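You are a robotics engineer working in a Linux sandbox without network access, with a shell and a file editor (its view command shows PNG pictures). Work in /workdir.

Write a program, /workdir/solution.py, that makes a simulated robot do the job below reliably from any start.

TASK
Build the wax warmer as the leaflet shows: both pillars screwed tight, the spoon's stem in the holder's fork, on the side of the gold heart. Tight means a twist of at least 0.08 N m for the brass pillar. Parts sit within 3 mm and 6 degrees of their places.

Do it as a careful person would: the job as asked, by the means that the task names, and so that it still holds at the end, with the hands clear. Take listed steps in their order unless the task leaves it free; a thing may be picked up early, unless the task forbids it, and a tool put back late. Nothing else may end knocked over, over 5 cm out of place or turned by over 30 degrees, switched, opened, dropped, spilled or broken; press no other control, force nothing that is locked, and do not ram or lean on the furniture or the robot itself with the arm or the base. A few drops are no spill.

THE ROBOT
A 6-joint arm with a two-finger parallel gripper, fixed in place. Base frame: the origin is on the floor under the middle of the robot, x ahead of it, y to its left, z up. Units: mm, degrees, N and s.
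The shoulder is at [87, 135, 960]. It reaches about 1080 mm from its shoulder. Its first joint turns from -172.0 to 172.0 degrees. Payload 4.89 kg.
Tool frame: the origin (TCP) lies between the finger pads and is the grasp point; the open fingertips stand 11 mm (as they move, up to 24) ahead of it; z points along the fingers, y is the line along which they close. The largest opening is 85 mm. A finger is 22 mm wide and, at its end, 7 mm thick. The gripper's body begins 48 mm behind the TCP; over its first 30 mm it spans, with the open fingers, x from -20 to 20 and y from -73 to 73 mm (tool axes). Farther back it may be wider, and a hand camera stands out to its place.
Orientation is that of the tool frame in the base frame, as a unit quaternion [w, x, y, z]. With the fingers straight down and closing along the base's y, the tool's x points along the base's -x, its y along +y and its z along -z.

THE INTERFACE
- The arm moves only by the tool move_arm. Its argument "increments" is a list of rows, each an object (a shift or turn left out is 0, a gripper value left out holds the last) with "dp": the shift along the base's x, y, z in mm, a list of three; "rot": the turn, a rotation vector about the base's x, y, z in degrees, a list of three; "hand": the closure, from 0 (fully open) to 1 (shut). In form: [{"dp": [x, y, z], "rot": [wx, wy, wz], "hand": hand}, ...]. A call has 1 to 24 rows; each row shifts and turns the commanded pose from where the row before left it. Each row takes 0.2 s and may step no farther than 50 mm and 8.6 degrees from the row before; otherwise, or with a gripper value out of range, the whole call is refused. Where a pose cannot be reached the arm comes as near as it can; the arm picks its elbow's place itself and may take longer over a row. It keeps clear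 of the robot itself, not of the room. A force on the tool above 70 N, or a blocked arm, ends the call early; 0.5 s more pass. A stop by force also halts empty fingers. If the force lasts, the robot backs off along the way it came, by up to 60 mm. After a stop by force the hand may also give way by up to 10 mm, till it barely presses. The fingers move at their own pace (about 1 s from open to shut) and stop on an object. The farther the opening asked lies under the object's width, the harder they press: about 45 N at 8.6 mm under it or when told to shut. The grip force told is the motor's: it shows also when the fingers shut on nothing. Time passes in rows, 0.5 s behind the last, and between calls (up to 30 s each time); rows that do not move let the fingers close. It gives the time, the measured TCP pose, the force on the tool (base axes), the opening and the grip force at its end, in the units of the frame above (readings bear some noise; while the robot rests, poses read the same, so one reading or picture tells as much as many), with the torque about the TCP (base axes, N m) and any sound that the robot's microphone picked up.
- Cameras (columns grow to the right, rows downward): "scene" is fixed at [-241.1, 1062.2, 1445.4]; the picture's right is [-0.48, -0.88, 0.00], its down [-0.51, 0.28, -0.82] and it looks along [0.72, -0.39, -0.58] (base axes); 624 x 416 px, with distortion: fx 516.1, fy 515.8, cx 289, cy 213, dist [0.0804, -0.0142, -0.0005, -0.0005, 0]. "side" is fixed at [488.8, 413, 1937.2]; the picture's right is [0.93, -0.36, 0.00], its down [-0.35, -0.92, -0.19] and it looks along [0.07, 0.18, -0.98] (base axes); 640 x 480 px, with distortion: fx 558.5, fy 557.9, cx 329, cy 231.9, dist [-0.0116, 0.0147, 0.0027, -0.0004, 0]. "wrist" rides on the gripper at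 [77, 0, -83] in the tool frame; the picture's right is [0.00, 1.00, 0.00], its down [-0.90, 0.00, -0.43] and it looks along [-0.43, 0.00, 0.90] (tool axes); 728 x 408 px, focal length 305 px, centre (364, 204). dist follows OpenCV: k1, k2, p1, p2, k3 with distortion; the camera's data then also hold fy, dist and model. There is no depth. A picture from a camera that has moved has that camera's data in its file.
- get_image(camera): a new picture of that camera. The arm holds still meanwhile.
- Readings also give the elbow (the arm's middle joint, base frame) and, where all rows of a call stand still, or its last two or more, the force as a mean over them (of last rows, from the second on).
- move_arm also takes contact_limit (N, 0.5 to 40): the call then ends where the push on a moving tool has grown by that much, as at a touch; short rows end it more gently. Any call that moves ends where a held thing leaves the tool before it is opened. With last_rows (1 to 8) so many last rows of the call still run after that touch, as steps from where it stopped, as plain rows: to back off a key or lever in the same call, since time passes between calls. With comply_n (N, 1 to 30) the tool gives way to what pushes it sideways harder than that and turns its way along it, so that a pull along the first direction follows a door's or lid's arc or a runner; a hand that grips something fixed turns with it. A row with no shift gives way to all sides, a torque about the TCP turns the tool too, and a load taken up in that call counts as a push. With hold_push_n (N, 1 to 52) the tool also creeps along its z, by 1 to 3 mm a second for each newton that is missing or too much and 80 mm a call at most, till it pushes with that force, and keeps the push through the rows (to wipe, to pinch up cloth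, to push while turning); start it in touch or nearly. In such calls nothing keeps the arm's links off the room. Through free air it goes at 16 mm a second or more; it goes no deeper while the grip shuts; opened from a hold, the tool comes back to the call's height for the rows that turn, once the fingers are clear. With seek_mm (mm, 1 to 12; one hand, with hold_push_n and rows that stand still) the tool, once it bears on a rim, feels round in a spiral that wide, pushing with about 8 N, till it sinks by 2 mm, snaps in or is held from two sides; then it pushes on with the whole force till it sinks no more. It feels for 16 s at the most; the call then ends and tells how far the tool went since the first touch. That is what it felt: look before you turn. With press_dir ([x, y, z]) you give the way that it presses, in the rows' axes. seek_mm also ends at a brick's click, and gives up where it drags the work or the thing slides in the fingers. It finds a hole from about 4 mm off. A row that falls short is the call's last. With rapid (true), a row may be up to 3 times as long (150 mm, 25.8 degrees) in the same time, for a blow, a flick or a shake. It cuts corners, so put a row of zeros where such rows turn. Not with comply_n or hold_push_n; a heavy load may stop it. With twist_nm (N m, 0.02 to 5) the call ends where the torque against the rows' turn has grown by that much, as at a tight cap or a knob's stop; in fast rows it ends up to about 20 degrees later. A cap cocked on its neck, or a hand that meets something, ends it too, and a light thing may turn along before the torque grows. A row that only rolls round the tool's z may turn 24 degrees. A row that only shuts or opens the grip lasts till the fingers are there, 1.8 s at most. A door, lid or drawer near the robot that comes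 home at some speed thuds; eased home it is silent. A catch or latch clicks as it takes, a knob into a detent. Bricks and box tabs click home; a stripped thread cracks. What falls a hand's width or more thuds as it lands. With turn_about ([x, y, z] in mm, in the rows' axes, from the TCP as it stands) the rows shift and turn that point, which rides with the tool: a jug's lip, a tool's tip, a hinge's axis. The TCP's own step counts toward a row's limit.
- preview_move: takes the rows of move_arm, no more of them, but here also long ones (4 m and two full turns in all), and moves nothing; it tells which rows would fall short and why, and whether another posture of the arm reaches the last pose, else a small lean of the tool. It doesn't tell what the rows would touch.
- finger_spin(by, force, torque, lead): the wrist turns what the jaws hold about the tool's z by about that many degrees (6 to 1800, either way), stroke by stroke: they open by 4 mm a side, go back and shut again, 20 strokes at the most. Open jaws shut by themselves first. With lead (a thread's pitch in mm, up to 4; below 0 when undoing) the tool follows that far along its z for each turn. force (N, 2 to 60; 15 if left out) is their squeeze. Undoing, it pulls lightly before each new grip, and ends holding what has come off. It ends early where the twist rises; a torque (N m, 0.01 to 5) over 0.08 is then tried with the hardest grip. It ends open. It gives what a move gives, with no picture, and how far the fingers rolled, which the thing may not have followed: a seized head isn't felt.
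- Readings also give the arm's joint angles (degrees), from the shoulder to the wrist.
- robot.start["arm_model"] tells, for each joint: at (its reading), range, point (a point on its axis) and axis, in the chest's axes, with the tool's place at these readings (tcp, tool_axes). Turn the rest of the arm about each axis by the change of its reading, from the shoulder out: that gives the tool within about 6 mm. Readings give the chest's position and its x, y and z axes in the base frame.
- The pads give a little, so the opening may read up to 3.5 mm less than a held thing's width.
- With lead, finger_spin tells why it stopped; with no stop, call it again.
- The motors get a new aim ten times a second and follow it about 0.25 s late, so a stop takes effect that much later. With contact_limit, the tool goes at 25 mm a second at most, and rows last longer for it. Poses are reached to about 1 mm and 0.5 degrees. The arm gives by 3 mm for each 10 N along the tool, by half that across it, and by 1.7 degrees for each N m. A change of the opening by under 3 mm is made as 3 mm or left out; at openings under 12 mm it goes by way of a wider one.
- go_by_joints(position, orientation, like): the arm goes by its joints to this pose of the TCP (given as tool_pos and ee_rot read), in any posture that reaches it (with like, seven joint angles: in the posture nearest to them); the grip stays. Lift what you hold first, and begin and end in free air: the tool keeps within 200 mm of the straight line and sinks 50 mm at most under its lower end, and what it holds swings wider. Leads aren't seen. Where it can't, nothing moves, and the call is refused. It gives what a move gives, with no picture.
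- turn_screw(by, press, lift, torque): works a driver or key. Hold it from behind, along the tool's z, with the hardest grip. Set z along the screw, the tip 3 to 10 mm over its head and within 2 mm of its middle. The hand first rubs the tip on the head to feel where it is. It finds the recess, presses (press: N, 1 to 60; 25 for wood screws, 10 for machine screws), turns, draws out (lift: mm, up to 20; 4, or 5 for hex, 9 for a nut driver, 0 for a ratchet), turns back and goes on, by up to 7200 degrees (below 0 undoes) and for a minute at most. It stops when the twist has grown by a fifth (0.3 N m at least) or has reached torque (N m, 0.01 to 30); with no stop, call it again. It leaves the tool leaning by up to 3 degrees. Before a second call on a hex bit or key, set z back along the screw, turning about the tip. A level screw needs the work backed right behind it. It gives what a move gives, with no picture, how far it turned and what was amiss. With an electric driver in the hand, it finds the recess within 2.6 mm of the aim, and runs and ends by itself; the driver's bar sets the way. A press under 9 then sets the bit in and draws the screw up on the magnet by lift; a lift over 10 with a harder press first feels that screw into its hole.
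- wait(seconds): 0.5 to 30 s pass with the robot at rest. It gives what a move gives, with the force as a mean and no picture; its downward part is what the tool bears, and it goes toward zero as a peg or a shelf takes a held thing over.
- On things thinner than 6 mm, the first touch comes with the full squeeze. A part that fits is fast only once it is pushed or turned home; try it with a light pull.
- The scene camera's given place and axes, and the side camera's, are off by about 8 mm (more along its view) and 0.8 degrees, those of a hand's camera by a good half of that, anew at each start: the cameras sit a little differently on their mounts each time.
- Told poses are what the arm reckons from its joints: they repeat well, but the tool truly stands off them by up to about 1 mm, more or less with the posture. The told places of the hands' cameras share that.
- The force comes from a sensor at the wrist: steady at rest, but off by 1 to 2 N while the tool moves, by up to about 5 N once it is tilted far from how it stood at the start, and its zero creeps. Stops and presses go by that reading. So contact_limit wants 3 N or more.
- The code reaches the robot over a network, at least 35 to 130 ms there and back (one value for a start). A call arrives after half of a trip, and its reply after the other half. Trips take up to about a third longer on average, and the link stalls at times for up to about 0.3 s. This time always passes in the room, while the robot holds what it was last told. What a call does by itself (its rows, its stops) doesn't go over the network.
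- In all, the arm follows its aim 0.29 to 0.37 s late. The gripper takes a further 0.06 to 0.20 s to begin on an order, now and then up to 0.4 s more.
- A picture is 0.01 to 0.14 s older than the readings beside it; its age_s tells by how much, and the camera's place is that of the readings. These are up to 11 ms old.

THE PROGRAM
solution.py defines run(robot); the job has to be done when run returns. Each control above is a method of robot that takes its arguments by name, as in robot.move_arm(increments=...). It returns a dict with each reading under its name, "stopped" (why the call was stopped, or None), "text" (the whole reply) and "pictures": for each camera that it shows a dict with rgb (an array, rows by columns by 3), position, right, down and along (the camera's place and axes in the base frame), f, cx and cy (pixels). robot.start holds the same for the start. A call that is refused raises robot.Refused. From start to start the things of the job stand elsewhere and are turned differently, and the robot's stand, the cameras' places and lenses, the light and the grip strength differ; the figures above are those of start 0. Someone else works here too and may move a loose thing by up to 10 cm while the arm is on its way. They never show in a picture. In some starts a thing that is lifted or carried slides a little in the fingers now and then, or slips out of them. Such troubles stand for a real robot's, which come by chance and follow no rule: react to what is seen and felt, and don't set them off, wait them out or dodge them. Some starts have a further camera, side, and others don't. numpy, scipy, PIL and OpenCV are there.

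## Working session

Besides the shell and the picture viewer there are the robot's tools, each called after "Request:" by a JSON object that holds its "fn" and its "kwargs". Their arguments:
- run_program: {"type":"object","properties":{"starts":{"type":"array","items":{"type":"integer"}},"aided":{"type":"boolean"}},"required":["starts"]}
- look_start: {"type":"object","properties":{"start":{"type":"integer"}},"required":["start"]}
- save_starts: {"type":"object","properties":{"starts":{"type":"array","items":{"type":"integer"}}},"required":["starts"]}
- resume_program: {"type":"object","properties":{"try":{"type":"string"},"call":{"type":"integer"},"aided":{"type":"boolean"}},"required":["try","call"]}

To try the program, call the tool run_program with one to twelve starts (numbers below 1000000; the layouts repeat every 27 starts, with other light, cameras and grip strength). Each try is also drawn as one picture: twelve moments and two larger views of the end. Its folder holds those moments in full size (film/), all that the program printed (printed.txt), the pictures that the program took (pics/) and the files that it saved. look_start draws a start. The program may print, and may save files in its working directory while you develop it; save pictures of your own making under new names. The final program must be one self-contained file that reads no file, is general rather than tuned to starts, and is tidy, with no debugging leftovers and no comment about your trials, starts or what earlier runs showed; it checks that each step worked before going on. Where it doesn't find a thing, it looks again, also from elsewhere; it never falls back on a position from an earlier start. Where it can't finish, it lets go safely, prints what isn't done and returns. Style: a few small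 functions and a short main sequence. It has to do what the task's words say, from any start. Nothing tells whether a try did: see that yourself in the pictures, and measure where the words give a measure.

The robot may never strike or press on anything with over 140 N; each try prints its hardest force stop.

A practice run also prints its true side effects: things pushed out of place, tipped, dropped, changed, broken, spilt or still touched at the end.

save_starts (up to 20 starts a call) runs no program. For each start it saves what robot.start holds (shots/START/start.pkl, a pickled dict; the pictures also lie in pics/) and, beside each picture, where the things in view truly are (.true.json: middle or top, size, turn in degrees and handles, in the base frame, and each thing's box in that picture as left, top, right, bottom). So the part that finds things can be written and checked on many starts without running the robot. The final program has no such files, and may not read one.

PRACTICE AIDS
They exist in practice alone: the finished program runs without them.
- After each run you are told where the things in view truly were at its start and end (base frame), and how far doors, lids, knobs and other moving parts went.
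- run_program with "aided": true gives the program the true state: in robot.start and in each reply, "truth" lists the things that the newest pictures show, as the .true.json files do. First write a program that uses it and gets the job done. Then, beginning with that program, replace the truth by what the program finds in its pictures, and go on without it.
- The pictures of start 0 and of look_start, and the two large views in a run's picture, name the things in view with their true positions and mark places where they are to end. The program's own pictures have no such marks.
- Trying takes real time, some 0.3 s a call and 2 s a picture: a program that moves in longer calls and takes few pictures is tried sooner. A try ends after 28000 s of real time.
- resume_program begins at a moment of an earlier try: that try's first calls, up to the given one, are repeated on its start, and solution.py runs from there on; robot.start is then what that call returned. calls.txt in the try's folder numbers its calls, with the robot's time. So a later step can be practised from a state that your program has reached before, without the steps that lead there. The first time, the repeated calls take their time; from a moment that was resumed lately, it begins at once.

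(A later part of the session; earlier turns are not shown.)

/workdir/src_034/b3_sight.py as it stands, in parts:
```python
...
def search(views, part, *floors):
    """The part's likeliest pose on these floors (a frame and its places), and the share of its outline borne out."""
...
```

```bash
cd /workdir; ./build.sh final; awk 'length>120' solution.py | wc -l; grep -n "dev\|say(\|start[0-9]" solution.py | head; cp solution.py final_037.py; rm -rf src_037; cp -r src src_037; cat src/c_arm.py src/b1_shapes.py; cat endm.py wick.py
```

```text
1092 solution.py
0
# ---------------------------------------------------------------- the arm

class Kinematics:
    """The arm's joints, from the model that the robot gives of itself."""

    def __init__(self, start):
        model = start["arm_model"]
        self.live = [i for i, axis in enumerate(model["axis"]) if np.any(axis)]
        self.rest, self.range, self.axes, points = (
            np.array(model[key])[self.live] for key in ("at", "range", "axis", "point"))
        self.points = points + start["chest position"]
        self.tool = frame(np.add(model["tcp"], start["chest position"]),
                          model["tool_axes"][2], model["tool_axes"][0])

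    def forward(self, joints):
        """Tool poses, and each joint's point and axis, for a stack of joint angles."""
        T, points, axes = np.eye(4), [], []
        for point, axis, change in zip(self.points, self.axes, (joints - self.rest).T):
            T = T @ pose(point) @ turn(axis, change) @ pose(-point)
            points.append(spot(T, point))
            axes.append(T[:, :3, :3] @ axis)
        return T @ self.tool, np.stack(points, 1), np.stack(axes, 1)

    def inverse(self, goals):
        """Joint angles for a stack of tool poses, and which of them lie well within reach."""
        goals = np.asarray(goals)
        bearing = lambda T: np.degrees(np.arctan2(T[..., 1, 3], T[..., 0, 3]))
        joints = np.tile([0.0, 45, 70, 110, 90, 0], (len(goals), 1))
        joints[:, 0] = bearing(goals) - 7
        for step in range(25):
            T, points, axes = self.forward(joints)
            if step == 0:
                side = np.swapaxes(T[:, :3, :3], 1, 2) @ goals[:, :3, :3]
                joints[:, 5] = np.degrees(np.arctan2(side[:, 1, 0] - side[:, 0, 1], side[:, 0, 0] + side[:, 1, 1]))
                continue
            error = np.c_[spot(goals) - spot(T), 200 * np.radians(turn_of(goals @ inv(T)))]
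            J = np.concatenate([np.cross(axes, spot(T)[:, None] - points), 200 * axes], 2)
            change = np.linalg.solve(J @ np.swapaxes(J, 1, 2) + 25 * np.eye(6), J @ error[..., None])
            joints += np.clip(np.degrees(change[..., 0]), -20, 20)
            joints[:, 2] = np.maximum(joints[:, 2], 8)
        joints[:, 5] = (joints[:, 5] + 180) % 360 - 180
        low, high = self.range[:, 0] + [5, 5, 14, 5, 0, 5], self.range[:, 1] - 5
        low[4], high[4] = 28, 140  # beyond these the wrist lines up, or the hand meets the forearm
        return joints, (norm(error, axis=1) < 0.5) & np.all((low < joints) & (joints < high), 1)

    def drawn_in(self, tools):
        """The tool poses, brought a little nearer where the arm would have to stretch out fully."""
        tools = np.array(tools)
        for _ in range(5):
            tools[self.inverse(tools)[0][:, 2] < 15, :2, 3] *= 0.995
        return tools


class Arm:
    """Moves the tool, and keeps its commanded pose (aim) and the last readings."""

    def __init__(self, robot):
        self.robot, self.kin = robot, Kinematics(robot.start)
        self.note(robot.start)

    def note(self, reply):
        w, x, y, z = reply["ee_rot"]
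        self.aim = self.tool = pose(reply["tool_pos"], Rotation.from_quat([x, y, z, w]).as_rotvec(degrees=True))
        self.reply, self.opening = reply, reply["opening"]

    def move(self, *goals, step=45, opening=None, **options):
        """Goes through these poses along straight lines; False if the arm stopped or fell short."""
        rows, last = [], self.aim
        for goal in goals:
            shift, swing = spot(goal) - spot(last), turn_of(goal @ inv(last))
            count = int(np.ceil(max(norm(shift) / step, norm(swing) / 8.3, 1)))
            rows += [{"dp": (shift / count).tolist(), "rot": (swing / count).tolist()}] * count
            last = goal
        if opening is not None:
            rows[0] = {**rows[0], "hand": float(np.clip(1 - opening / 85, 0, 1))}
        for first in range(0, len(rows), 24):
            batch = rows[first:first + 24]
            if any(goal is not self.aim for goal in goals):
                if "would fall short" in (preview := self.robot.preview_move(increments=batch)):
                    raise Trouble(preview["text"])
            self.note(self.robot.move_arm(increments=batch, **options))
            if self.reply["stopped"] or any(key.startswith("out of reach") for key in self.reply):
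                'contact_limit' in options or 'seek_mm' in options or say('   halt', brief(self.reply))  #dev
                return False
        self.aim = last
        return True

    def go(self, *goals, **options):
        if not self.move(*goals, **options):
            raise Trouble(self.reply["stopped"] or "it is out of reach")

    def route(self, goal):
        """Poses from the aim to the goal with the joints turning evenly, never below the straight line."""
        (first, last), _ = self.kin.inverse([self.aim, goal])
        for count in range(2, 200):
            path = self.kin.forward(np.linspace(first, last, count))[0]
            path[:, 2, 3] = np.maximum(path[:, 2, 3], np.linspace(self.aim[2, 3], goal[2, 3], count))
            path[0], path[-1] = self.aim, goal
            if (norm(np.diff(spot(path), axis=0), axis=1).max() < 38
                    and norm(turn_of(path[1:] @ inv(path[:-1])), axis=1).max() < 8.2):
                return path
        raise Trouble("there is no way to that pose")

    def grip(self, opening):
        self.move(self.aim, opening=opening)
        return self.opening

    def holds(self):
        """Whether something is between the fingers, once they have had the time to close."""
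        self.settle(1.5)
        return self.opening > 2 and self.reply["finger_force"] > 2

    def press(self, **aid):
        """Pushes down lightly with what the hand holds."""
        self.note(self.robot.move_arm(increments=[{"dp": [0, 0, 0]}] * 8, hold_push_n=7, press_dir=[0, 0, -1], **aid))

    def settle(self, seconds=0.5):
        self.note(self.robot.wait(seconds=seconds))


# ---------------------------------------------------------------- shapes, as lists of convex pieces

def circle(radius, z=0, x=0, y=0, count=24):
    a = np.linspace(0, 2 * np.pi, count, endpoint=False)
    return np.c_[x + radius * np.cos(a), y + radius * np.sin(a), np.full(count, z)]


def lathe(profile, x=0, y=0):
    """A turned shape, from the (radius, z) points of its profile."""
    return [np.r_[circle(*low, x, y), circle(*high, x, y)] for low, high in zip(profile, profile[1:])]


def prism(corners, *heights):
    return [np.array([(c[0], c[1], z) for c in corners for z in heights], float)]


def box(xs, ys, zs):
    return [cloud(xs, ys, zs)]


def cloud(xs, ys, zs):
    return np.array(list(product(xs, ys, zs)), float)


def tube(inner, outer, heights, x=0, count=24):
    edge = np.stack([circle(radius, 0, x, 0, count) for radius in (inner, outer)], 1)
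    return [prism([*edge[i - 1], *edge[i]], *heights)[0] for i in range(count)]


def moved(T, pieces):
    return [apply(T, piece) for piece in pieces]


def paired(pieces):
    """The pieces, and the same turned half round z."""
    return pieces + moved(turn(Z, 180), pieces)


def fingertip(opening):
    """How far the fingertips stand ahead of the TCP."""
    return np.sqrt(57.15 ** 2 - (opening / 2 - 5.5) ** 2) - 32.9


def fingers(opening):
    """Pads, their backs and the linkage, in the tool frame."""
    y, z = opening / 2, fingertip(opening)
    knuckles = [(x, *yz) for x in (-19, 19) for yz in ((y + 3, z - 42), (y + 22, z - 40), (73, -62), (10, -70))]
    return paired(box((-11, 11), (y, y + 7), (z - 38, z)) + box((-11, 11), (y, y + 13.5), (z - 42, z - 7))
                  + [np.array(knuckles)])


"""montage: last middle inspection view of each try, and the light when it was accepted"""
import sys,glob,json,cv2,numpy as np,re
ims=[]
for d in sorted(glob.glob(f'runs/{sys.argv[1]}_start*'),key=lambda d:int(d.split('start')[1])):
    P=sorted(glob.glob(d+'/pics/*wrist.png'),key=lambda p:int(re.search(r'(\d+)_wrist',p)[1]))
    t=[]
    for p in (P[-3],P[-2]):
        im=cv2.imread(p); h,w=im.shape[:2]; t.append(im[h//2-130:h//2+170,w//2-120:w//2+120])
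    im=np.hstack(t); cv2.putText(im,d.split('start')[1],(4,18),0,.6,(255,255,255),2); ims.append(im)
while len(ims)%4: ims.append(ims[0]*0)
cv2.imwrite('v/end.png',np.vstack([np.hstack(ims[i:i+4]) for i in range(0,len(ims),4)]))
"""montage: the seated light, from the first close picture after the first pillar was tightened"""
import sys,glob,json,cv2,numpy as np,re
ims=[]
for d in sorted(glob.glob(f'runs/{sys.argv[1]}_start*'),key=lambda d:int(d.split('start')[1])):
    spin=[float(l.split()[1]) for l in open(d+'/calls.txt') if 'finger_spin' in l][0]
    P=sorted((int(re.search(r'(\d+)_wrist',p)[1]),p) for p in glob.glob(d+'/pics/*wrist.png'))
    p=[p for n,p in P if n>spin][1]; im=cv2.imread(p); h,w=im.shape[:2]
    f=cv2.blur(np.float32(im).min(2)-np.ptp(np.float32(im),axis=2)*1.5,(35,35))[h//2-130:h//2+40,w//2-130:w//2+130]
    y,x=np.unravel_index(f.argmax(),f.shape); y+=h//2-130; x+=w//2-130
    t=cv2.resize(im[y-40:y+40,x-40:x+40],None,fx=2.5,fy=2.5,interpolation=cv2.INTER_CUBIC); cv2.putText(t,d.split('start')[1],(4,18),0,.6,(0,255,255),2); ims.append(t)
while len(ims)%6: ims.append(ims[0]*0)
cv2.imwrite('v/wick.png',np.vstack([np.hstack(ims[i:i+6]) for i in range(0,len(ims),6)]))
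```

Request:
{"fn": "run_program", "kwargs": {"starts": [153,127,128,129,130,131,132,133,134,135,136,137], "aided": false}}

```text
start 153: the program ran to its end; ended at 1093 s after 714 calls; force stops 0; side effects: none; picture: runs/037_start153/film.png
truly, at the start (base frame, mm): tea light middle [607.0, 518.0, 767.0], turned -110.0 degrees; brass spoon holder middle [721.0, 464.0, 771.0], turned 43.0 degrees; copper melting spoon middle [897.0, 439.0, 759.0], turned 124.0 degrees; brass pillar middle [492.0, 718.0, 769.0], turned 29.0 degrees; brass pillar middle [501.0, 659.0, 769.0], turned -50.0 degrees
truly, at the end (base frame, mm): tea light middle [633.0, 619.0, 778.0], turned 144.0 degrees; brass spoon holder middle [632.0, 617.0, 836.0], turned -45.0 degrees; copper melting spoon middle [603.0, 587.0, 833.0], turned -45.0 degrees; brass pillar middle [598.0, 654.0, 808.0], turned 166.0 degrees; brass pillar middle [669.0, 584.0, 808.0], turned 152.0 degrees; iron warmer base middle [633.0, 619.0, 772.0], turned -45.0 degrees; wax warmer board middle [633.0, 619.0, 762.0], turned -45.0 degrees; glitter jar middle [899.0, 624.0, 806.0], turned -45.0 degrees; ink dauber middle [877.0, 709.0, 809.0], turned -45.0 degrees; memo block middle [805.0, 835.0, 780.0], turned -45.0 degrees; memo block middle [751.0, 890.0, 785.0], turned -45.0 degrees; note tray middle [778.0, 863.0, 777.0], turned -45.0 degrees; paint bottle middle [939.0, 771.0, 828.0], turned -45.0 degrees; paint bottle middle [984.0, 601.0, 828.0], turned -45.0 degrees; tool carousel turntable middle [962.0, 686.0, 800.0], turned to -0.0 degrees (shut 0.0, open 360.0)
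truly, parts that move: desk middle drawer slides from 0 (shut) to 330 (open) mm: 0 at the start, 0 to 0 on the way, 0 at the end; tool carousel turntable turns from 0 (shut) to 360 (open) degrees: -0 at the start, -0 to -0 on the way, -0 at the end; desk top left drawer slides from 0 (shut) to 330 (open) mm: 0 at the start, 0 to 0 on the way, 0 at the end; desk top right drawer slides from 0 (shut) to 330 (open) mm: 0 at the start, 0 to 0 on the way, 0 at the end
The pillar: it slipped or caught as it was lifted.
The pillar: stopped in row 8: the held thing left the tool; the commanded pose is now the measured one.
The pillar: stopped in row 6: the held thing left the tool; the commanded pose is now the measured one.
The holder: stopped in row 24: the held thing left the tool; the commanded pose is now the measured one.
The wax warmer is built.

start 127: the program ran to its end; ended at 790 s after 460 calls; force stops 0; side effects: none; picture: runs/037_start127/film.png
truly, at the start (base frame, mm): tea light middle [470.0, 583.0, 767.0], turned -87.0 degrees; brass spoon holder middle [727.0, 479.0, 773.0], turned -45.0 degrees; copper melting spoon middle [888.0, 388.0, 757.0], turned 132.0 degrees; brass pillar middle [452.0, 716.0, 769.0], turned -127.0 degrees; brass pillar middle [488.0, 675.0, 769.0], turned -177.0 degrees
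truly, at the end (base frame, mm): tea light middle [597.0, 584.0, 778.0], turned 176.0 degrees; brass spoon holder middle [596.0, 582.0, 836.0], turned -45.0 degrees; copper melting spoon middle [567.0, 553.0, 833.0], turned -44.0 degrees; brass pillar middle [562.0, 619.0, 808.0], turned 160.0 degrees; brass pillar middle [632.0, 548.0, 808.0], turned 142.0 degrees; iron warmer base middle [597.0, 584.0, 772.0], turned -45.0 degrees; wax warmer board middle [597.0, 583.0, 762.0], turned -45.0 degrees; glitter jar middle [864.0, 588.0, 806.0], turned -45.0 degrees; ink dauber middle [841.0, 673.0, 809.0], turned -45.0 degrees; memo block middle [770.0, 800.0, 780.0], turned -45.0 degrees; memo block middle [716.0, 854.0, 785.0], turned -45.0 degrees; note tray middle [742.0, 827.0, 777.0], turned -45.0 degrees; paint bottle middle [904.0, 736.0, 828.0], turned -45.0 degrees; paint bottle middle [949.0, 566.0, 828.0], turned -45.0 degrees; tool carousel turntable middle [926.0, 651.0, 800.0], turned to -0.0 degrees (shut 0.0, open 360.0)
truly, parts that move: tool carousel turntable turns from 0 (shut) to 360 (open) degrees: -0 at the start, -0 to -0 on the way, -0 at the end
The wax warmer is built.

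start 128: the program ran to its end; ended at 820 s after 473 calls; force stops 0; side effects: none; picture: runs/037_start128/film.png
truly, at the start (base frame, mm): tea light middle [386.0, 696.0, 767.0], turned 112.0 degrees; brass spoon holder middle [663.0, 418.0, 765.0], turned -46.0 degrees; copper melting spoon middle [838.0, 340.0, 763.0], turned 36.0 degrees; brass pillar middle [479.0, 754.0, 769.0], turned -12.0 degrees; brass pillar middle [638.0, 728.0, 760.0], turned -99.0 degrees
truly, at the end (base frame, mm): tea light middle [598.0, 585.0, 778.0], turned 10.0 degrees; brass spoon holder middle [596.0, 582.0, 836.0], turned -46.0 degrees; copper melting spoon middle [567.0, 553.0, 833.0], turned -45.0 degrees; brass pillar middle [562.0, 619.0, 808.0], turned 179.0 degrees; brass pillar middle [633.0, 548.0, 808.0], turned 99.0 degrees; iron warmer base middle [598.0, 584.0, 772.0], turned -45.0 degrees; wax warmer board middle [598.0, 583.0, 762.0], turned -45.0 degrees; glitter jar middle [864.0, 588.0, 806.0], turned -45.0 degrees; ink dauber middle [841.0, 673.0, 809.0], turned -45.0 degrees; memo block middle [770.0, 800.0, 780.0], turned -45.0 degrees; memo block middle [716.0, 854.0, 785.0], turned -45.0 degrees; note tray middle [742.0, 827.0, 777.0], turned -45.0 degrees; paint bottle middle [904.0, 736.0, 828.0], turned -45.0 degrees; paint bottle middle [949.0, 566.0, 828.0], turned -45.0 degrees; tool carousel turntable middle [926.0, 651.0, 800.0], turned to -0.0 degrees (shut 0.0, open 360.0)
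truly, parts that move: tool carousel turntable turns from 0 (shut) to 360 (open) degrees: -0 at the start, -0 to -0 on the way, -0 at the end
The wax warmer is built.

start 129: the program ran to its end; ended at 814 s after 462 calls; force stops 0; side effects: none; picture: runs/037_start129/film.png
truly, at the start (base frame, mm): tea light middle [782.0, 451.0, 767.0], turned -77.0 degrees; brass spoon holder middle [698.0, 388.0, 771.0], turned -45.0 degrees; copper melting spoon middle [818.0, 316.0, 763.0], turned 103.0 degrees; brass pillar middle [540.0, 429.0, 766.0], turned -84.0 degrees; brass pillar middle [605.0, 646.0, 766.0], turned 97.0 degrees; iron warmer base middle [598.0, 513.0, 772.0], turned -45.0 degrees; wax warmer board middle [598.0, 513.0, 762.0], turned -45.0 degrees
truly, at the end (base frame, mm): tea light middle [598.0, 513.0, 778.0], turned -175.0 degrees; brass spoon holder middle [596.0, 511.0, 836.0], turned -46.0 degrees; copper melting spoon middle [566.0, 481.0, 833.0], turned -45.0 degrees; brass pillar middle [633.0, 477.0, 808.0], turned 156.0 degrees; brass pillar middle [562.0, 548.0, 808.0], turned 150.0 degrees; iron warmer base middle [598.0, 513.0, 772.0], turned -45.0 degrees; wax warmer board middle [598.0, 513.0, 762.0], turned -45.0 degrees; glitter jar middle [864.0, 518.0, 806.0], turned -45.0 degrees; ink dauber middle [841.0, 603.0, 809.0], turned -45.0 degrees; memo block middle [770.0, 729.0, 780.0], turned -45.0 degrees; memo block middle [716.0, 783.0, 785.0], turned -45.0 degrees; note tray middle [742.0, 757.0, 777.0], turned -45.0 degrees; paint bottle middle [904.0, 665.0, 828.0], turned -45.0 degrees; paint bottle middle [949.0, 495.0, 828.0], turned -45.0 degrees; tool carousel turntable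 middle [926.0, 580.0, 800.0], turned to -0.0 degrees (shut 0.0, open 360.0)
truly, parts that move: tool carousel turntable turns from 0 (shut) to 360 (open) degrees: -0 at the start, -0 to -0 on the way, -0 at the end
The wax warmer is built.

start 130: the program ran to its end; ended at 833 s after 479 calls; force stops 0; side effects: none; picture: runs/037_start130/film.png
truly, at the start (base frame, mm): tea light middle [470.0, 569.0, 767.0], turned 146.0 degrees; brass spoon holder middle [762.0, 373.0, 773.0], turned -45.0 degrees; copper melting spoon middle [829.0, 229.0, 761.0], turned -125.0 degrees; brass pillar middle [446.0, 668.0, 769.0], turned -29.0 degrees; brass pillar middle [651.0, 582.0, 769.0], turned -31.0 degrees; iron warmer base middle [633.0, 478.0, 772.0], turned -45.0 degrees
truly, at the end (base frame, mm): tea light middle [633.0, 478.0, 778.0], turned 32.0 degrees; brass spoon holder middle [631.0, 476.0, 836.0], turned -45.0 degrees; copper melting spoon middle [601.0, 446.0, 833.0], turned -45.0 degrees; brass pillar middle [597.0, 513.0, 808.0], turned 162.0 degrees; brass pillar middle [668.0, 442.0, 808.0], turned -82.0 degrees; iron warmer base middle [633.0, 477.0, 772.0], turned -45.0 degrees; wax warmer board middle [633.0, 478.0, 762.0], turned -45.0 degrees; glitter jar middle [899.0, 483.0, 806.0], turned -45.0 degrees; ink dauber middle [876.0, 568.0, 809.0], turned -45.0 degrees; memo block middle [805.0, 694.0, 780.0], turned -45.0 degrees; memo block middle [751.0, 748.0, 785.0], turned -45.0 degrees; note tray middle [778.0, 722.0, 777.0], turned -45.0 degrees; paint bottle middle [939.0, 630.0, 828.0], turned -45.0 degrees; paint bottle middle [984.0, 460.0, 828.0], turned -45.0 degrees; tool carousel turntable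 middle [961.0, 545.0, 800.0], turned to -0.0 degrees (shut 0.0, open 360.0)
truly, parts that move: tool carousel turntable turns from 0 (shut) to 360 (open) degrees: -0 at the start, -0 to -0 on the way, -0 at the end; desk top right drawer slides from 0 (shut) to 330 (open) mm: 0 at the start, 0 to 0 on the way, 0 at the end
The tea light: it has moved.
The wax warmer is built.

start 131: the program ran to its end; ended at 839 s after 510 calls; force stops 0; side effects: none; picture: runs/037_start131/film.png
truly, at the start (base frame, mm): tea light middle [648.0, 750.0, 764.0], turned -116.0 degrees; brass spoon holder middle [708.0, 528.0, 773.0], turned 179.0 degrees; copper melting spoon middle [804.0, 397.0, 762.0], turned 85.0 degrees; brass pillar middle [484.0, 603.0, 760.0], turned -115.0 degrees; brass pillar middle [561.0, 758.0, 769.0], turned 179.0 degrees
truly, at the end (base frame, mm): tea light middle [598.0, 654.0, 778.0], turned -28.0 degrees; brass spoon holder middle [596.0, 652.0, 836.0], turned -45.0 degrees; copper melting spoon middle [566.0, 622.0, 833.0], turned -45.0 degrees; brass pillar middle [562.0, 689.0, 808.0], turned -18.0 degrees; brass pillar middle [633.0, 619.0, 808.0], turned -160.0 degrees; iron warmer base middle [597.0, 654.0, 772.0], turned -45.0 degrees; wax warmer board middle [597.0, 654.0, 762.0], turned -45.0 degrees; glitter jar middle [864.0, 659.0, 806.0], turned -45.0 degrees; ink dauber middle [841.0, 744.0, 809.0], turned -45.0 degrees; desk middle drawer middle [546.0, 599.0, 641.0], slid to 0.0 (shut 0.0, open 330.0); memo block middle [770.0, 870.0, 780.0], turned -45.0 degrees; memo block middle [716.0, 925.0, 785.0], turned -45.0 degrees; note tray middle [742.0, 898.0, 777.0], turned -45.0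 degrees; paint bottle middle [904.0, 806.0, 828.0], turned -45.0 degrees; paint bottle middle [949.0, 636.0, 828.0], turned -45.0 degrees; tool carousel turntable middle [926.0, 721.0, 800.0], turned to -0.0 degrees (shut 0.0, open 360.0)
truly, parts that move: desk middle drawer slides from 0 (shut) to 330 (open) mm: 0 at the start, 0 to 0 on the way, 0 at the end; tool carousel turntable turns from 0 (shut) to 360 (open) degrees: -0 at the start, -0 to -0 on the way, -0 at the end; desk top right drawer slides from 0 (shut) to 330 (open) mm: 0 at the start, 0 to 0 on the way, 0 at the end
The wax warmer is built.

start 132: the program ran to its end; ended at 718 s after 419 calls; force stops 0; side effects: none; picture: runs/037_start132/film.png
truly, at the start (base frame, mm): tea light middle [687.0, 680.0, 767.0], turned 40.0 degrees; brass spoon holder middle [727.0, 550.0, 773.0], turned -45.0 degrees; copper melting spoon middle [707.0, 422.0, 764.0], turned 22.0 degrees; brass pillar middle [391.0, 825.0, 769.0], turned 67.0 degrees; brass pillar middle [562.0, 478.0, 760.0], turned 72.0 degrees
truly, at the end (base frame, mm): tea light middle [597.0, 654.0, 778.0], turned -50.0 degrees; brass spoon holder middle [596.0, 653.0, 836.0], turned -45.0 degrees; copper melting spoon middle [567.0, 623.0, 833.0], turned -45.0 degrees; brass pillar middle [562.0, 690.0, 808.0], turned 161.0 degrees; brass pillar middle [633.0, 619.0, 808.0], turned -163.0 degrees; iron warmer base middle [597.0, 654.0, 772.0], turned -45.0 degrees; wax warmer board middle [597.0, 654.0, 762.0], turned -45.0 degrees; glitter jar middle [864.0, 659.0, 806.0], turned -45.0 degrees; ink dauber middle [841.0, 744.0, 809.0], turned -45.0 degrees; memo block middle [770.0,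 870.0, 780.0], turned -45.0 degrees; memo block middle [716.0, 925.0, 785.0], turned -45.0 degrees; note tray middle [742.0, 898.0, 777.0], turned -45.0 degrees; paint bottle middle [904.0, 806.0, 828.0], turned -45.0 degrees; paint bottle middle [949.0, 636.0, 828.0], turned -45.0 degrees; tool carousel turntable middle [926.0, 721.0, 800.0], turned to -0.0 degrees (shut 0.0, open 360.0)
truly, parts that move: tool carousel turntable turns from 0 (shut) to 360 (open) degrees: -0 at the start, -0 to -0 on the way, -0 at the end; desk top left drawer slides from 0 (shut) to 330 (open) mm: 0 at the start, 0 to 0 on the way, 0 at the end; desk bottom left drawer slides from 0 (shut) to 330 (open) mm: 0 at the start, 0 to 0 on the way, 0 at the end
The wax warmer is built.

start 133: the program ran to its end; ended at 714 s after 418 calls; force stops 0; side effects: none; picture: runs/037_start133/film.png
truly, at the start (base frame, mm): tea light middle [453.0, 488.0, 767.0], turned -49.0 degrees; brass spoon holder middle [709.0, 319.0, 773.0], turned -131.0 degrees; copper melting spoon middle [806.0, 213.0, 759.0], turned 135.0 degrees; brass pillar middle [524.0, 396.0, 769.0], turned 148.0 degrees; brass pillar middle [372.0, 616.0, 769.0], turned -146.0 degrees; desk top left drawer middle [157.0, 778.0, 636.0], slid to 0.0 (shut 0.0, open 330.0)
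truly, at the end (base frame, mm): tea light middle [598.0, 443.0, 778.0], turned -111.0 degrees; brass spoon holder middle [596.0, 440.0, 836.0], turned -46.0 degrees; copper melting spoon middle [567.0, 411.0, 833.0], turned -45.0 degrees; brass pillar middle [633.0, 407.0, 808.0], turned -39.0 degrees; brass pillar middle [563.0, 477.0, 808.0], turned 157.0 degrees; iron warmer base middle [598.0, 442.0, 772.0], turned -45.0 degrees; wax warmer board middle [598.0, 442.0, 762.0], turned -45.0 degrees; glitter jar middle [864.0, 447.0, 806.0], turned -45.0 degrees; ink dauber middle [841.0, 532.0, 809.0], turned -45.0 degrees; memo block middle [770.0, 658.0, 780.0], turned -45.0 degrees; memo block middle [716.0, 713.0, 785.0], turned -45.0 degrees; note tray middle [742.0, 686.0, 777.0], turned -45.0 degrees; paint bottle middle [904.0, 594.0, 828.0], turned -45.0 degrees; paint bottle middle [949.0, 424.0, 828.0], turned -45.0 degrees; tool carousel turntable middle [926.0, 509.0, 800.0], turned to -0.0 degrees (shut 0.0, open 360.0)
truly, parts that move: desk top left drawer slides from 0 (shut) to 330 (open) mm: 0 at the start, 0 to 0 on the way, 0 at the end; tool carousel turntable turns from 0 (shut) to 360 (open) degrees: -0 at the start, -0 to -0 on the way, -0 at the end; desk bottom left drawer slides from 0 (shut) to 330 (open) mm: 0 at the start, 0 to 0 on the way, 0 at the end
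The wax warmer is built.

start 134: the program ran to its end; ended at 711 s after 418 calls; force stops 0; side effects: none; picture: runs/037_start134/film.png
truly, at the start (base frame, mm): tea light middle [305.0, 747.0, 767.0], turned 80.0 degrees; brass spoon holder middle [668.0, 455.0, 773.0], turned -72.0 degrees; copper melting spoon middle [809.0, 375.0, 757.0], turned 112.0 degrees; brass pillar middle [538.0, 717.0, 766.0], turned 43.0 degrees; brass pillar middle [372.0, 807.0, 769.0], turned -106.0 degrees; iron warmer base middle [527.0, 583.0, 772.0], turned -45.0 degrees; wax warmer board middle [527.0, 583.0, 762.0], turned -45.0 degrees
truly, at the end (base frame, mm): tea light middle [526.0, 584.0, 778.0], turned 2.0 degrees; brass spoon holder middle [525.0, 582.0, 836.0], turned -45.0 degrees; copper melting spoon middle [495.0, 553.0, 833.0], turned -45.0 degrees; brass pillar middle [562.0, 548.0, 808.0], turned 160.0 degrees; brass pillar middle [491.0, 619.0, 808.0], turned -156.0 degrees; iron warmer base middle [526.0, 584.0, 772.0], turned -45.0 degrees; wax warmer board middle [527.0, 583.0, 762.0], turned -45.0 degrees; glitter jar middle [793.0, 588.0, 806.0], turned -45.0 degrees; ink dauber middle [771.0, 673.0, 809.0], turned -45.0 degrees; memo block middle [699.0, 800.0, 780.0], turned -45.0 degrees; memo block middle [645.0, 854.0, 785.0], turned -45.0 degrees; note tray middle [672.0, 827.0, 777.0], turned -45.0 degrees; paint bottle middle [833.0, 736.0, 828.0], turned -45.0 degrees; paint bottle middle [878.0, 566.0, 828.0], turned -45.0 degrees; tool carousel turntable middle [856.0, 651.0, 800.0], turned to -0.0 degrees (shut 0.0, open 360.0)
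truly, parts that move: tool carousel turntable turns from 0 (shut) to 360 (open) degrees: -0 at the start, -0 to -0 on the way, -0 at the end; desk top left drawer slides from 0 (shut) to 330 (open) mm: 0 at the start, 0 to 0 on the way, 0 at the end; desk bottom left drawer slides from 0 (shut) to 330 (open) mm: 0 at the start, 0 to 0 on the way, 0 at the end
The wax warmer is built.

start 135: the program ran to its end; ended at 760 s after 448 calls; force stops 0; side effects: none; picture: runs/037_start135/film.png
truly, at the start (base frame, mm): tea light middle [402.0, 832.0, 763.0], turned 124.0 degrees; brass spoon holder middle [762.0, 515.0, 773.0], turned -45.0 degrees; copper melting spoon middle [849.0, 374.0, 763.0], turned 28.0 degrees; brass pillar middle [538.0, 742.0, 769.0], turned 19.0 degrees; brass pillar middle [524.0, 819.0, 769.0], turned -19.0 degrees
truly, at the end (base frame, mm): tea light middle [633.0, 620.0, 778.0], turned -101.0 degrees; brass spoon holder middle [631.0, 618.0, 836.0], turned -46.0 degrees; copper melting spoon middle [601.0, 589.0, 833.0], turned -45.0 degrees; brass pillar middle [668.0, 584.0, 808.0], turned -159.0 degrees; brass pillar middle [597.0, 655.0, 808.0], turned 160.0 degrees; iron warmer base middle [633.0, 619.0, 772.0], turned -45.0 degrees; wax warmer board middle [633.0, 619.0, 762.0], turned -45.0 degrees; glitter jar middle [899.0, 624.0, 806.0], turned -45.0 degrees; ink dauber middle [876.0, 709.0, 809.0], turned -45.0 degrees; memo block middle [805.0, 835.0, 780.0], turned -45.0 degrees; memo block middle [751.0, 890.0, 785.0], turned -45.0 degrees; note tray middle [777.0, 863.0, 777.0], turned -45.0 degrees; paint bottle middle [939.0, 771.0, 828.0], turned -45.0 degrees; paint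 bottle middle [984.0, 601.0, 828.0], turned -45.0 degrees; tool carousel turntable middle [961.0, 686.0, 800.0], turned to -0.0 degrees (shut 0.0, open 360.0)
truly, parts that move: tool carousel turntable turns from 0 (shut) to 360 (open) degrees: -0 at the start, -0 to -0 on the way, -0 at the end; desk bottom left drawer slides from 0 (shut) to 330 (open) mm: 0 at the start, 0 to 0 on the way, 0 at the end
The wax warmer is built.

start 136: the program ran to its end; ended at 825 s after 480 calls; force stops 0; side effects: none; picture: runs/037_start136/film.png
truly, at the start (base frame, mm): tea light middle [659.0, 471.0, 767.0], turned 174.0 degrees; brass spoon holder middle [832.0, 444.0, 773.0], turned -45.0 degrees; copper melting spoon middle [940.0, 315.0, 763.0], turned 56.0 degrees; brass pillar middle [616.0, 614.0, 769.0], turned 110.0 degrees; brass pillar middle [573.0, 552.0, 768.0], turned -146.0 degrees
truly, at the end (base frame, mm): tea light middle [703.0, 549.0, 778.0], turned 94.0 degrees; brass spoon holder middle [701.0, 547.0, 836.0], turned -45.0 degrees; copper melting spoon middle [672.0, 517.0, 833.0], turned -45.0 degrees; brass pillar middle [738.0, 513.0, 808.0], turned 101.0 degrees; brass pillar middle [668.0, 584.0, 808.0], turned 166.0 degrees; iron warmer base middle [703.0, 549.0, 772.0], turned -45.0 degrees; wax warmer board middle [703.0, 548.0, 762.0], turned -45.0 degrees; glitter jar middle [970.0, 553.0, 806.0], turned -45.0 degrees; ink dauber middle [947.0, 638.0, 809.0], turned -45.0 degrees; memo block middle [876.0, 765.0, 780.0], turned -45.0 degrees; memo block middle [821.0, 819.0, 785.0], turned -45.0 degrees; note tray middle [848.0, 792.0, 777.0], turned -45.0 degrees; paint bottle middle [1009.0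, 701.0, 828.0], turned -45.0 degrees; paint bottle middle [1055.0, 531.0, 828.0], turned -45.0 degrees; tool carousel turntable middle [1032.0, 616.0, 800.0], turned to -0.0 degrees (shut 0.0, open 360.0)
truly, parts that move: tool carousel turntable turns from 0 (shut) to 360 (open) degrees: -0 at the start, -0 to -0 on the way, -0 at the end
The holder: it slipped or caught as it was lifted.
The wax warmer is built.

start 137: the program ran to its end; ended at 854 s after 538 calls; force stops 0; side effects: none; picture: runs/037_start137/film.png
truly, at the start (base frame, mm): tea light middle [554.0, 757.0, 767.0], turned 128.0 degrees; brass spoon holder middle [691.0, 514.0, 773.0], turned -45.0 degrees; copper melting spoon middle [759.0, 436.0, 773.0], turned -45.0 degrees; brass pillar middle [356.0, 725.0, 769.0], turned 157.0 degrees; brass pillar middle [474.0, 690.0, 769.0], turned -147.0 degrees; iron warmer base middle [562.0, 619.0, 772.0], turned -45.0 degrees
truly, at the end (base frame, mm): tea light middle [562.0, 619.0, 778.0], turned 42.0 degrees; brass spoon holder middle [561.0, 617.0, 836.0], turned -45.0 degrees; copper melting spoon middle [532.0, 588.0, 833.0], turned -45.0 degrees; brass pillar middle [527.0, 654.0, 808.0], turned -158.0 degrees; brass pillar middle [598.0, 583.0, 808.0], turned -55.0 degrees; iron warmer base middle [562.0, 619.0, 772.0], turned -45.0 degrees; wax warmer board middle [562.0, 619.0, 762.0], turned -45.0 degrees; glitter jar middle [829.0, 624.0, 806.0], turned -45.0 degrees; ink dauber middle [806.0, 709.0, 809.0], turned -45.0 degrees; memo block middle [735.0, 835.0, 780.0], turned -45.0 degrees; memo block middle [680.0, 890.0, 785.0], turned -45.0 degrees; note tray middle [707.0, 863.0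, 777.0], turned -45.0 degrees; paint bottle middle [868.0, 771.0, 828.0], turned -45.0 degrees; paint bottle middle [914.0, 601.0, 828.0], turned -45.0 degrees; tool carousel turntable middle [891.0, 686.0, 800.0], turned to -0.0 degrees (shut 0.0, open 360.0)
truly, parts that move: tool carousel turntable turns from 0 (shut) to 360 (open) degrees: -0 at the start, -0 to -0 on the way, -0 at the end
The pillar: it slipped or caught as it was lifted.
The holder: it slipped or caught as it was lifted.
The wax warmer is built.
```

```bash
cd /workdir; cmp solution.py final_037.py && echo same; python3 endm.py 037; head -60 runs/037_start127/calls.txt | cut -c1-120 | tail -12; grep -n finger_spin runs/037_start127/calls.txt | cut -c1-120; ls runs/037_start127/pics | head -5; ls runs/037_start127/pics/*wrist.png | wc -l; grep -c get_image runs/037_start127/calls.txt
```

```text
same
49 48.0 s preview_move
50 51.4 s move_arm
51 52.5 s wait
52 52.5 s get_image
53 52.8 s preview_move
54 54.7 s move_arm
55 55.8 s wait
56 55.8 s get_image
57 56.0 s preview_move
58 58.0 s move_arm
59 59.0 s wait
60 59.1 s get_image
188:188 307.7 s finger_spin
189:189 354.5 s finger_spin
305:305 568.8 s finger_spin
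306:306 615.6 s finger_spin
000_scene.json
000_scene.png
000_side.json
000_side.png
000_wrist.json
89
88
```

View /workdir/v/end.png

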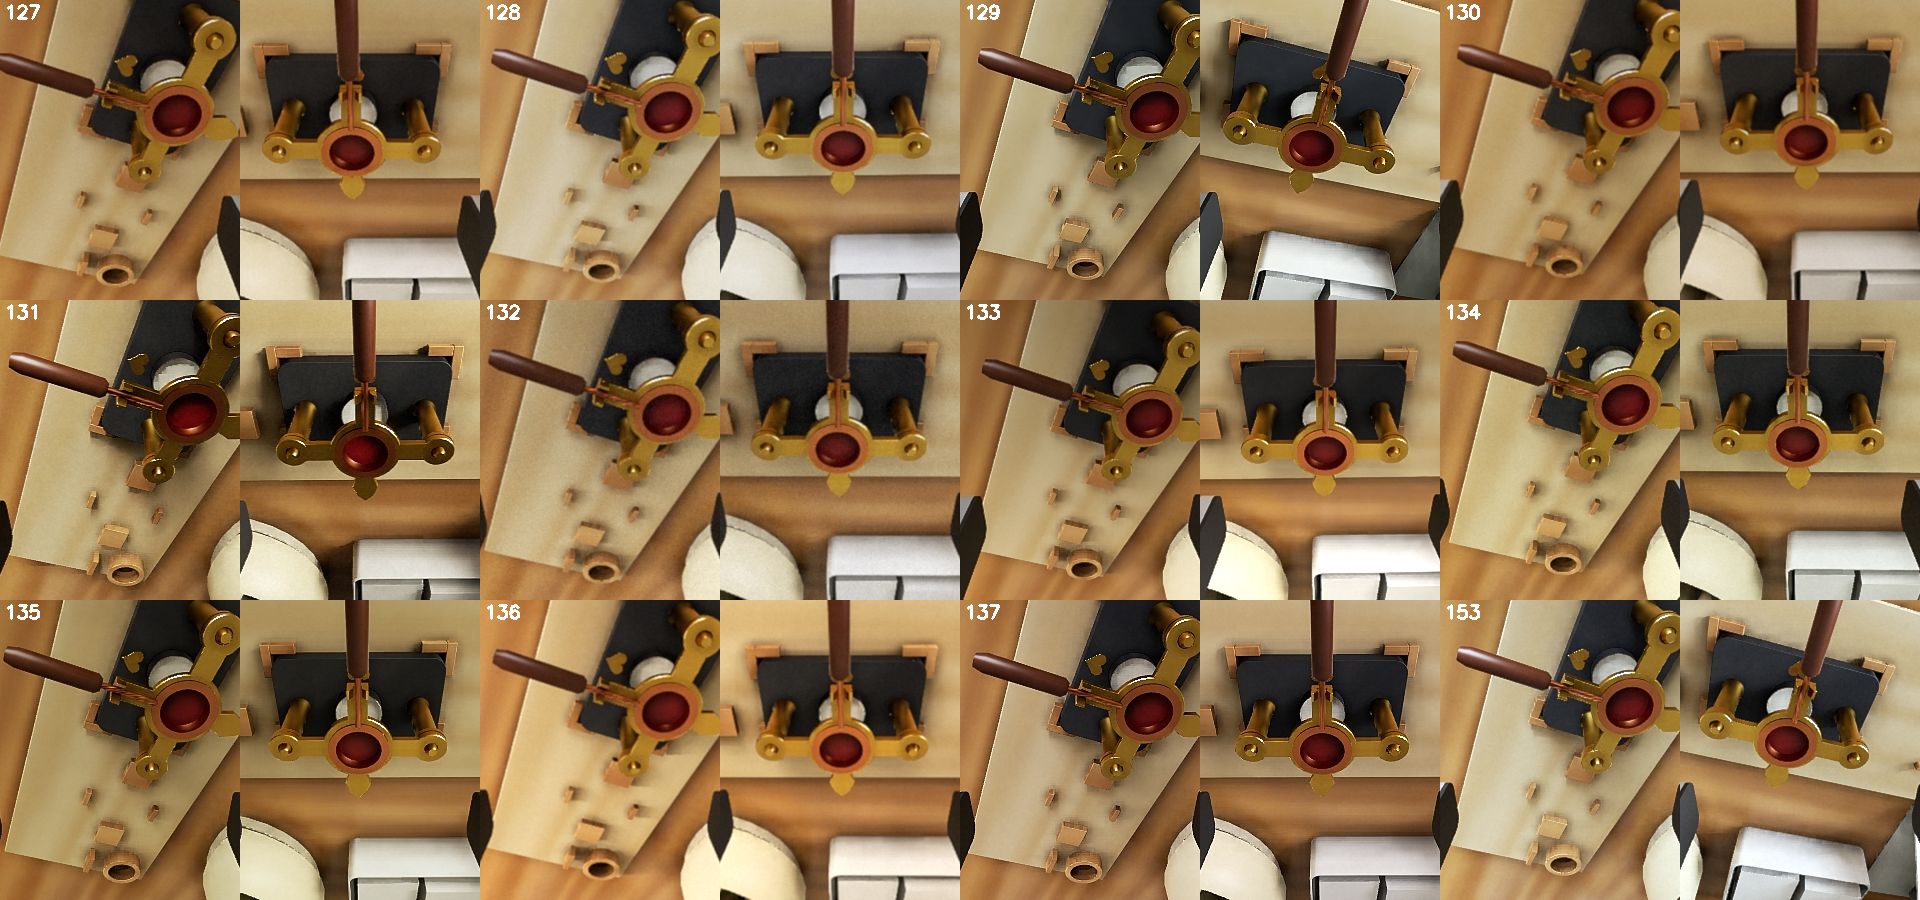

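```bash
cd /workdir; cat > wick.py <<'E'
"""montage: the seated light, from the second close picture after the last pillar was tightened"""
import sys,glob,json,cv2,numpy as np,re
ims=[]
for d in sorted(glob.glob(f'runs/{sys.argv[1]}_start*'),key=lambda d:int(d.split('start')[1])):
    L=open(d+'/calls.txt').read().split('\n'); last=max(i for i,l in enumerate(L) if 'finger_spin' in l)
    k=sum('get_image' in l for l in L[:last])
    P=[p for n,p in sorted((int(re.search(r'(\d+)_wrist',p)[1]),p) for p in glob.glob(d+'/pics/*wrist.png'))]
    im=cv2.imread(P[k+2]); h,w=im.shape[:2]
    f=cv2.blur(np.float32(im).min(2)-np.ptp(np.float32(im),axis=2)*1.5,(35,35))[h//2-110:h//2+20,w//2-130:w//2+130]
    y,x=np.unravel_index(f.argmax(),f.shape); y+=h//2-110; x+=w//2-130
    t=cv2.resize(im[y-40:y+40,x-40:x+40],None,fx=2.5,fy=2.5,interpolation=cv2.INTER_CUBIC); cv2.putText(t,d.split('start')[1],(4,18),0,.6,(0,255,255),2); ims.append(t)
while len(ims)%6: ims.append(ims[0]*0)
cv2.imwrite('v/wick.png',np.vstack([np.hstack(ims[i:i+6]) for i in range(0,len(ims),6)]))
E
python3 wick.py 037
```

```text
(no output)
```

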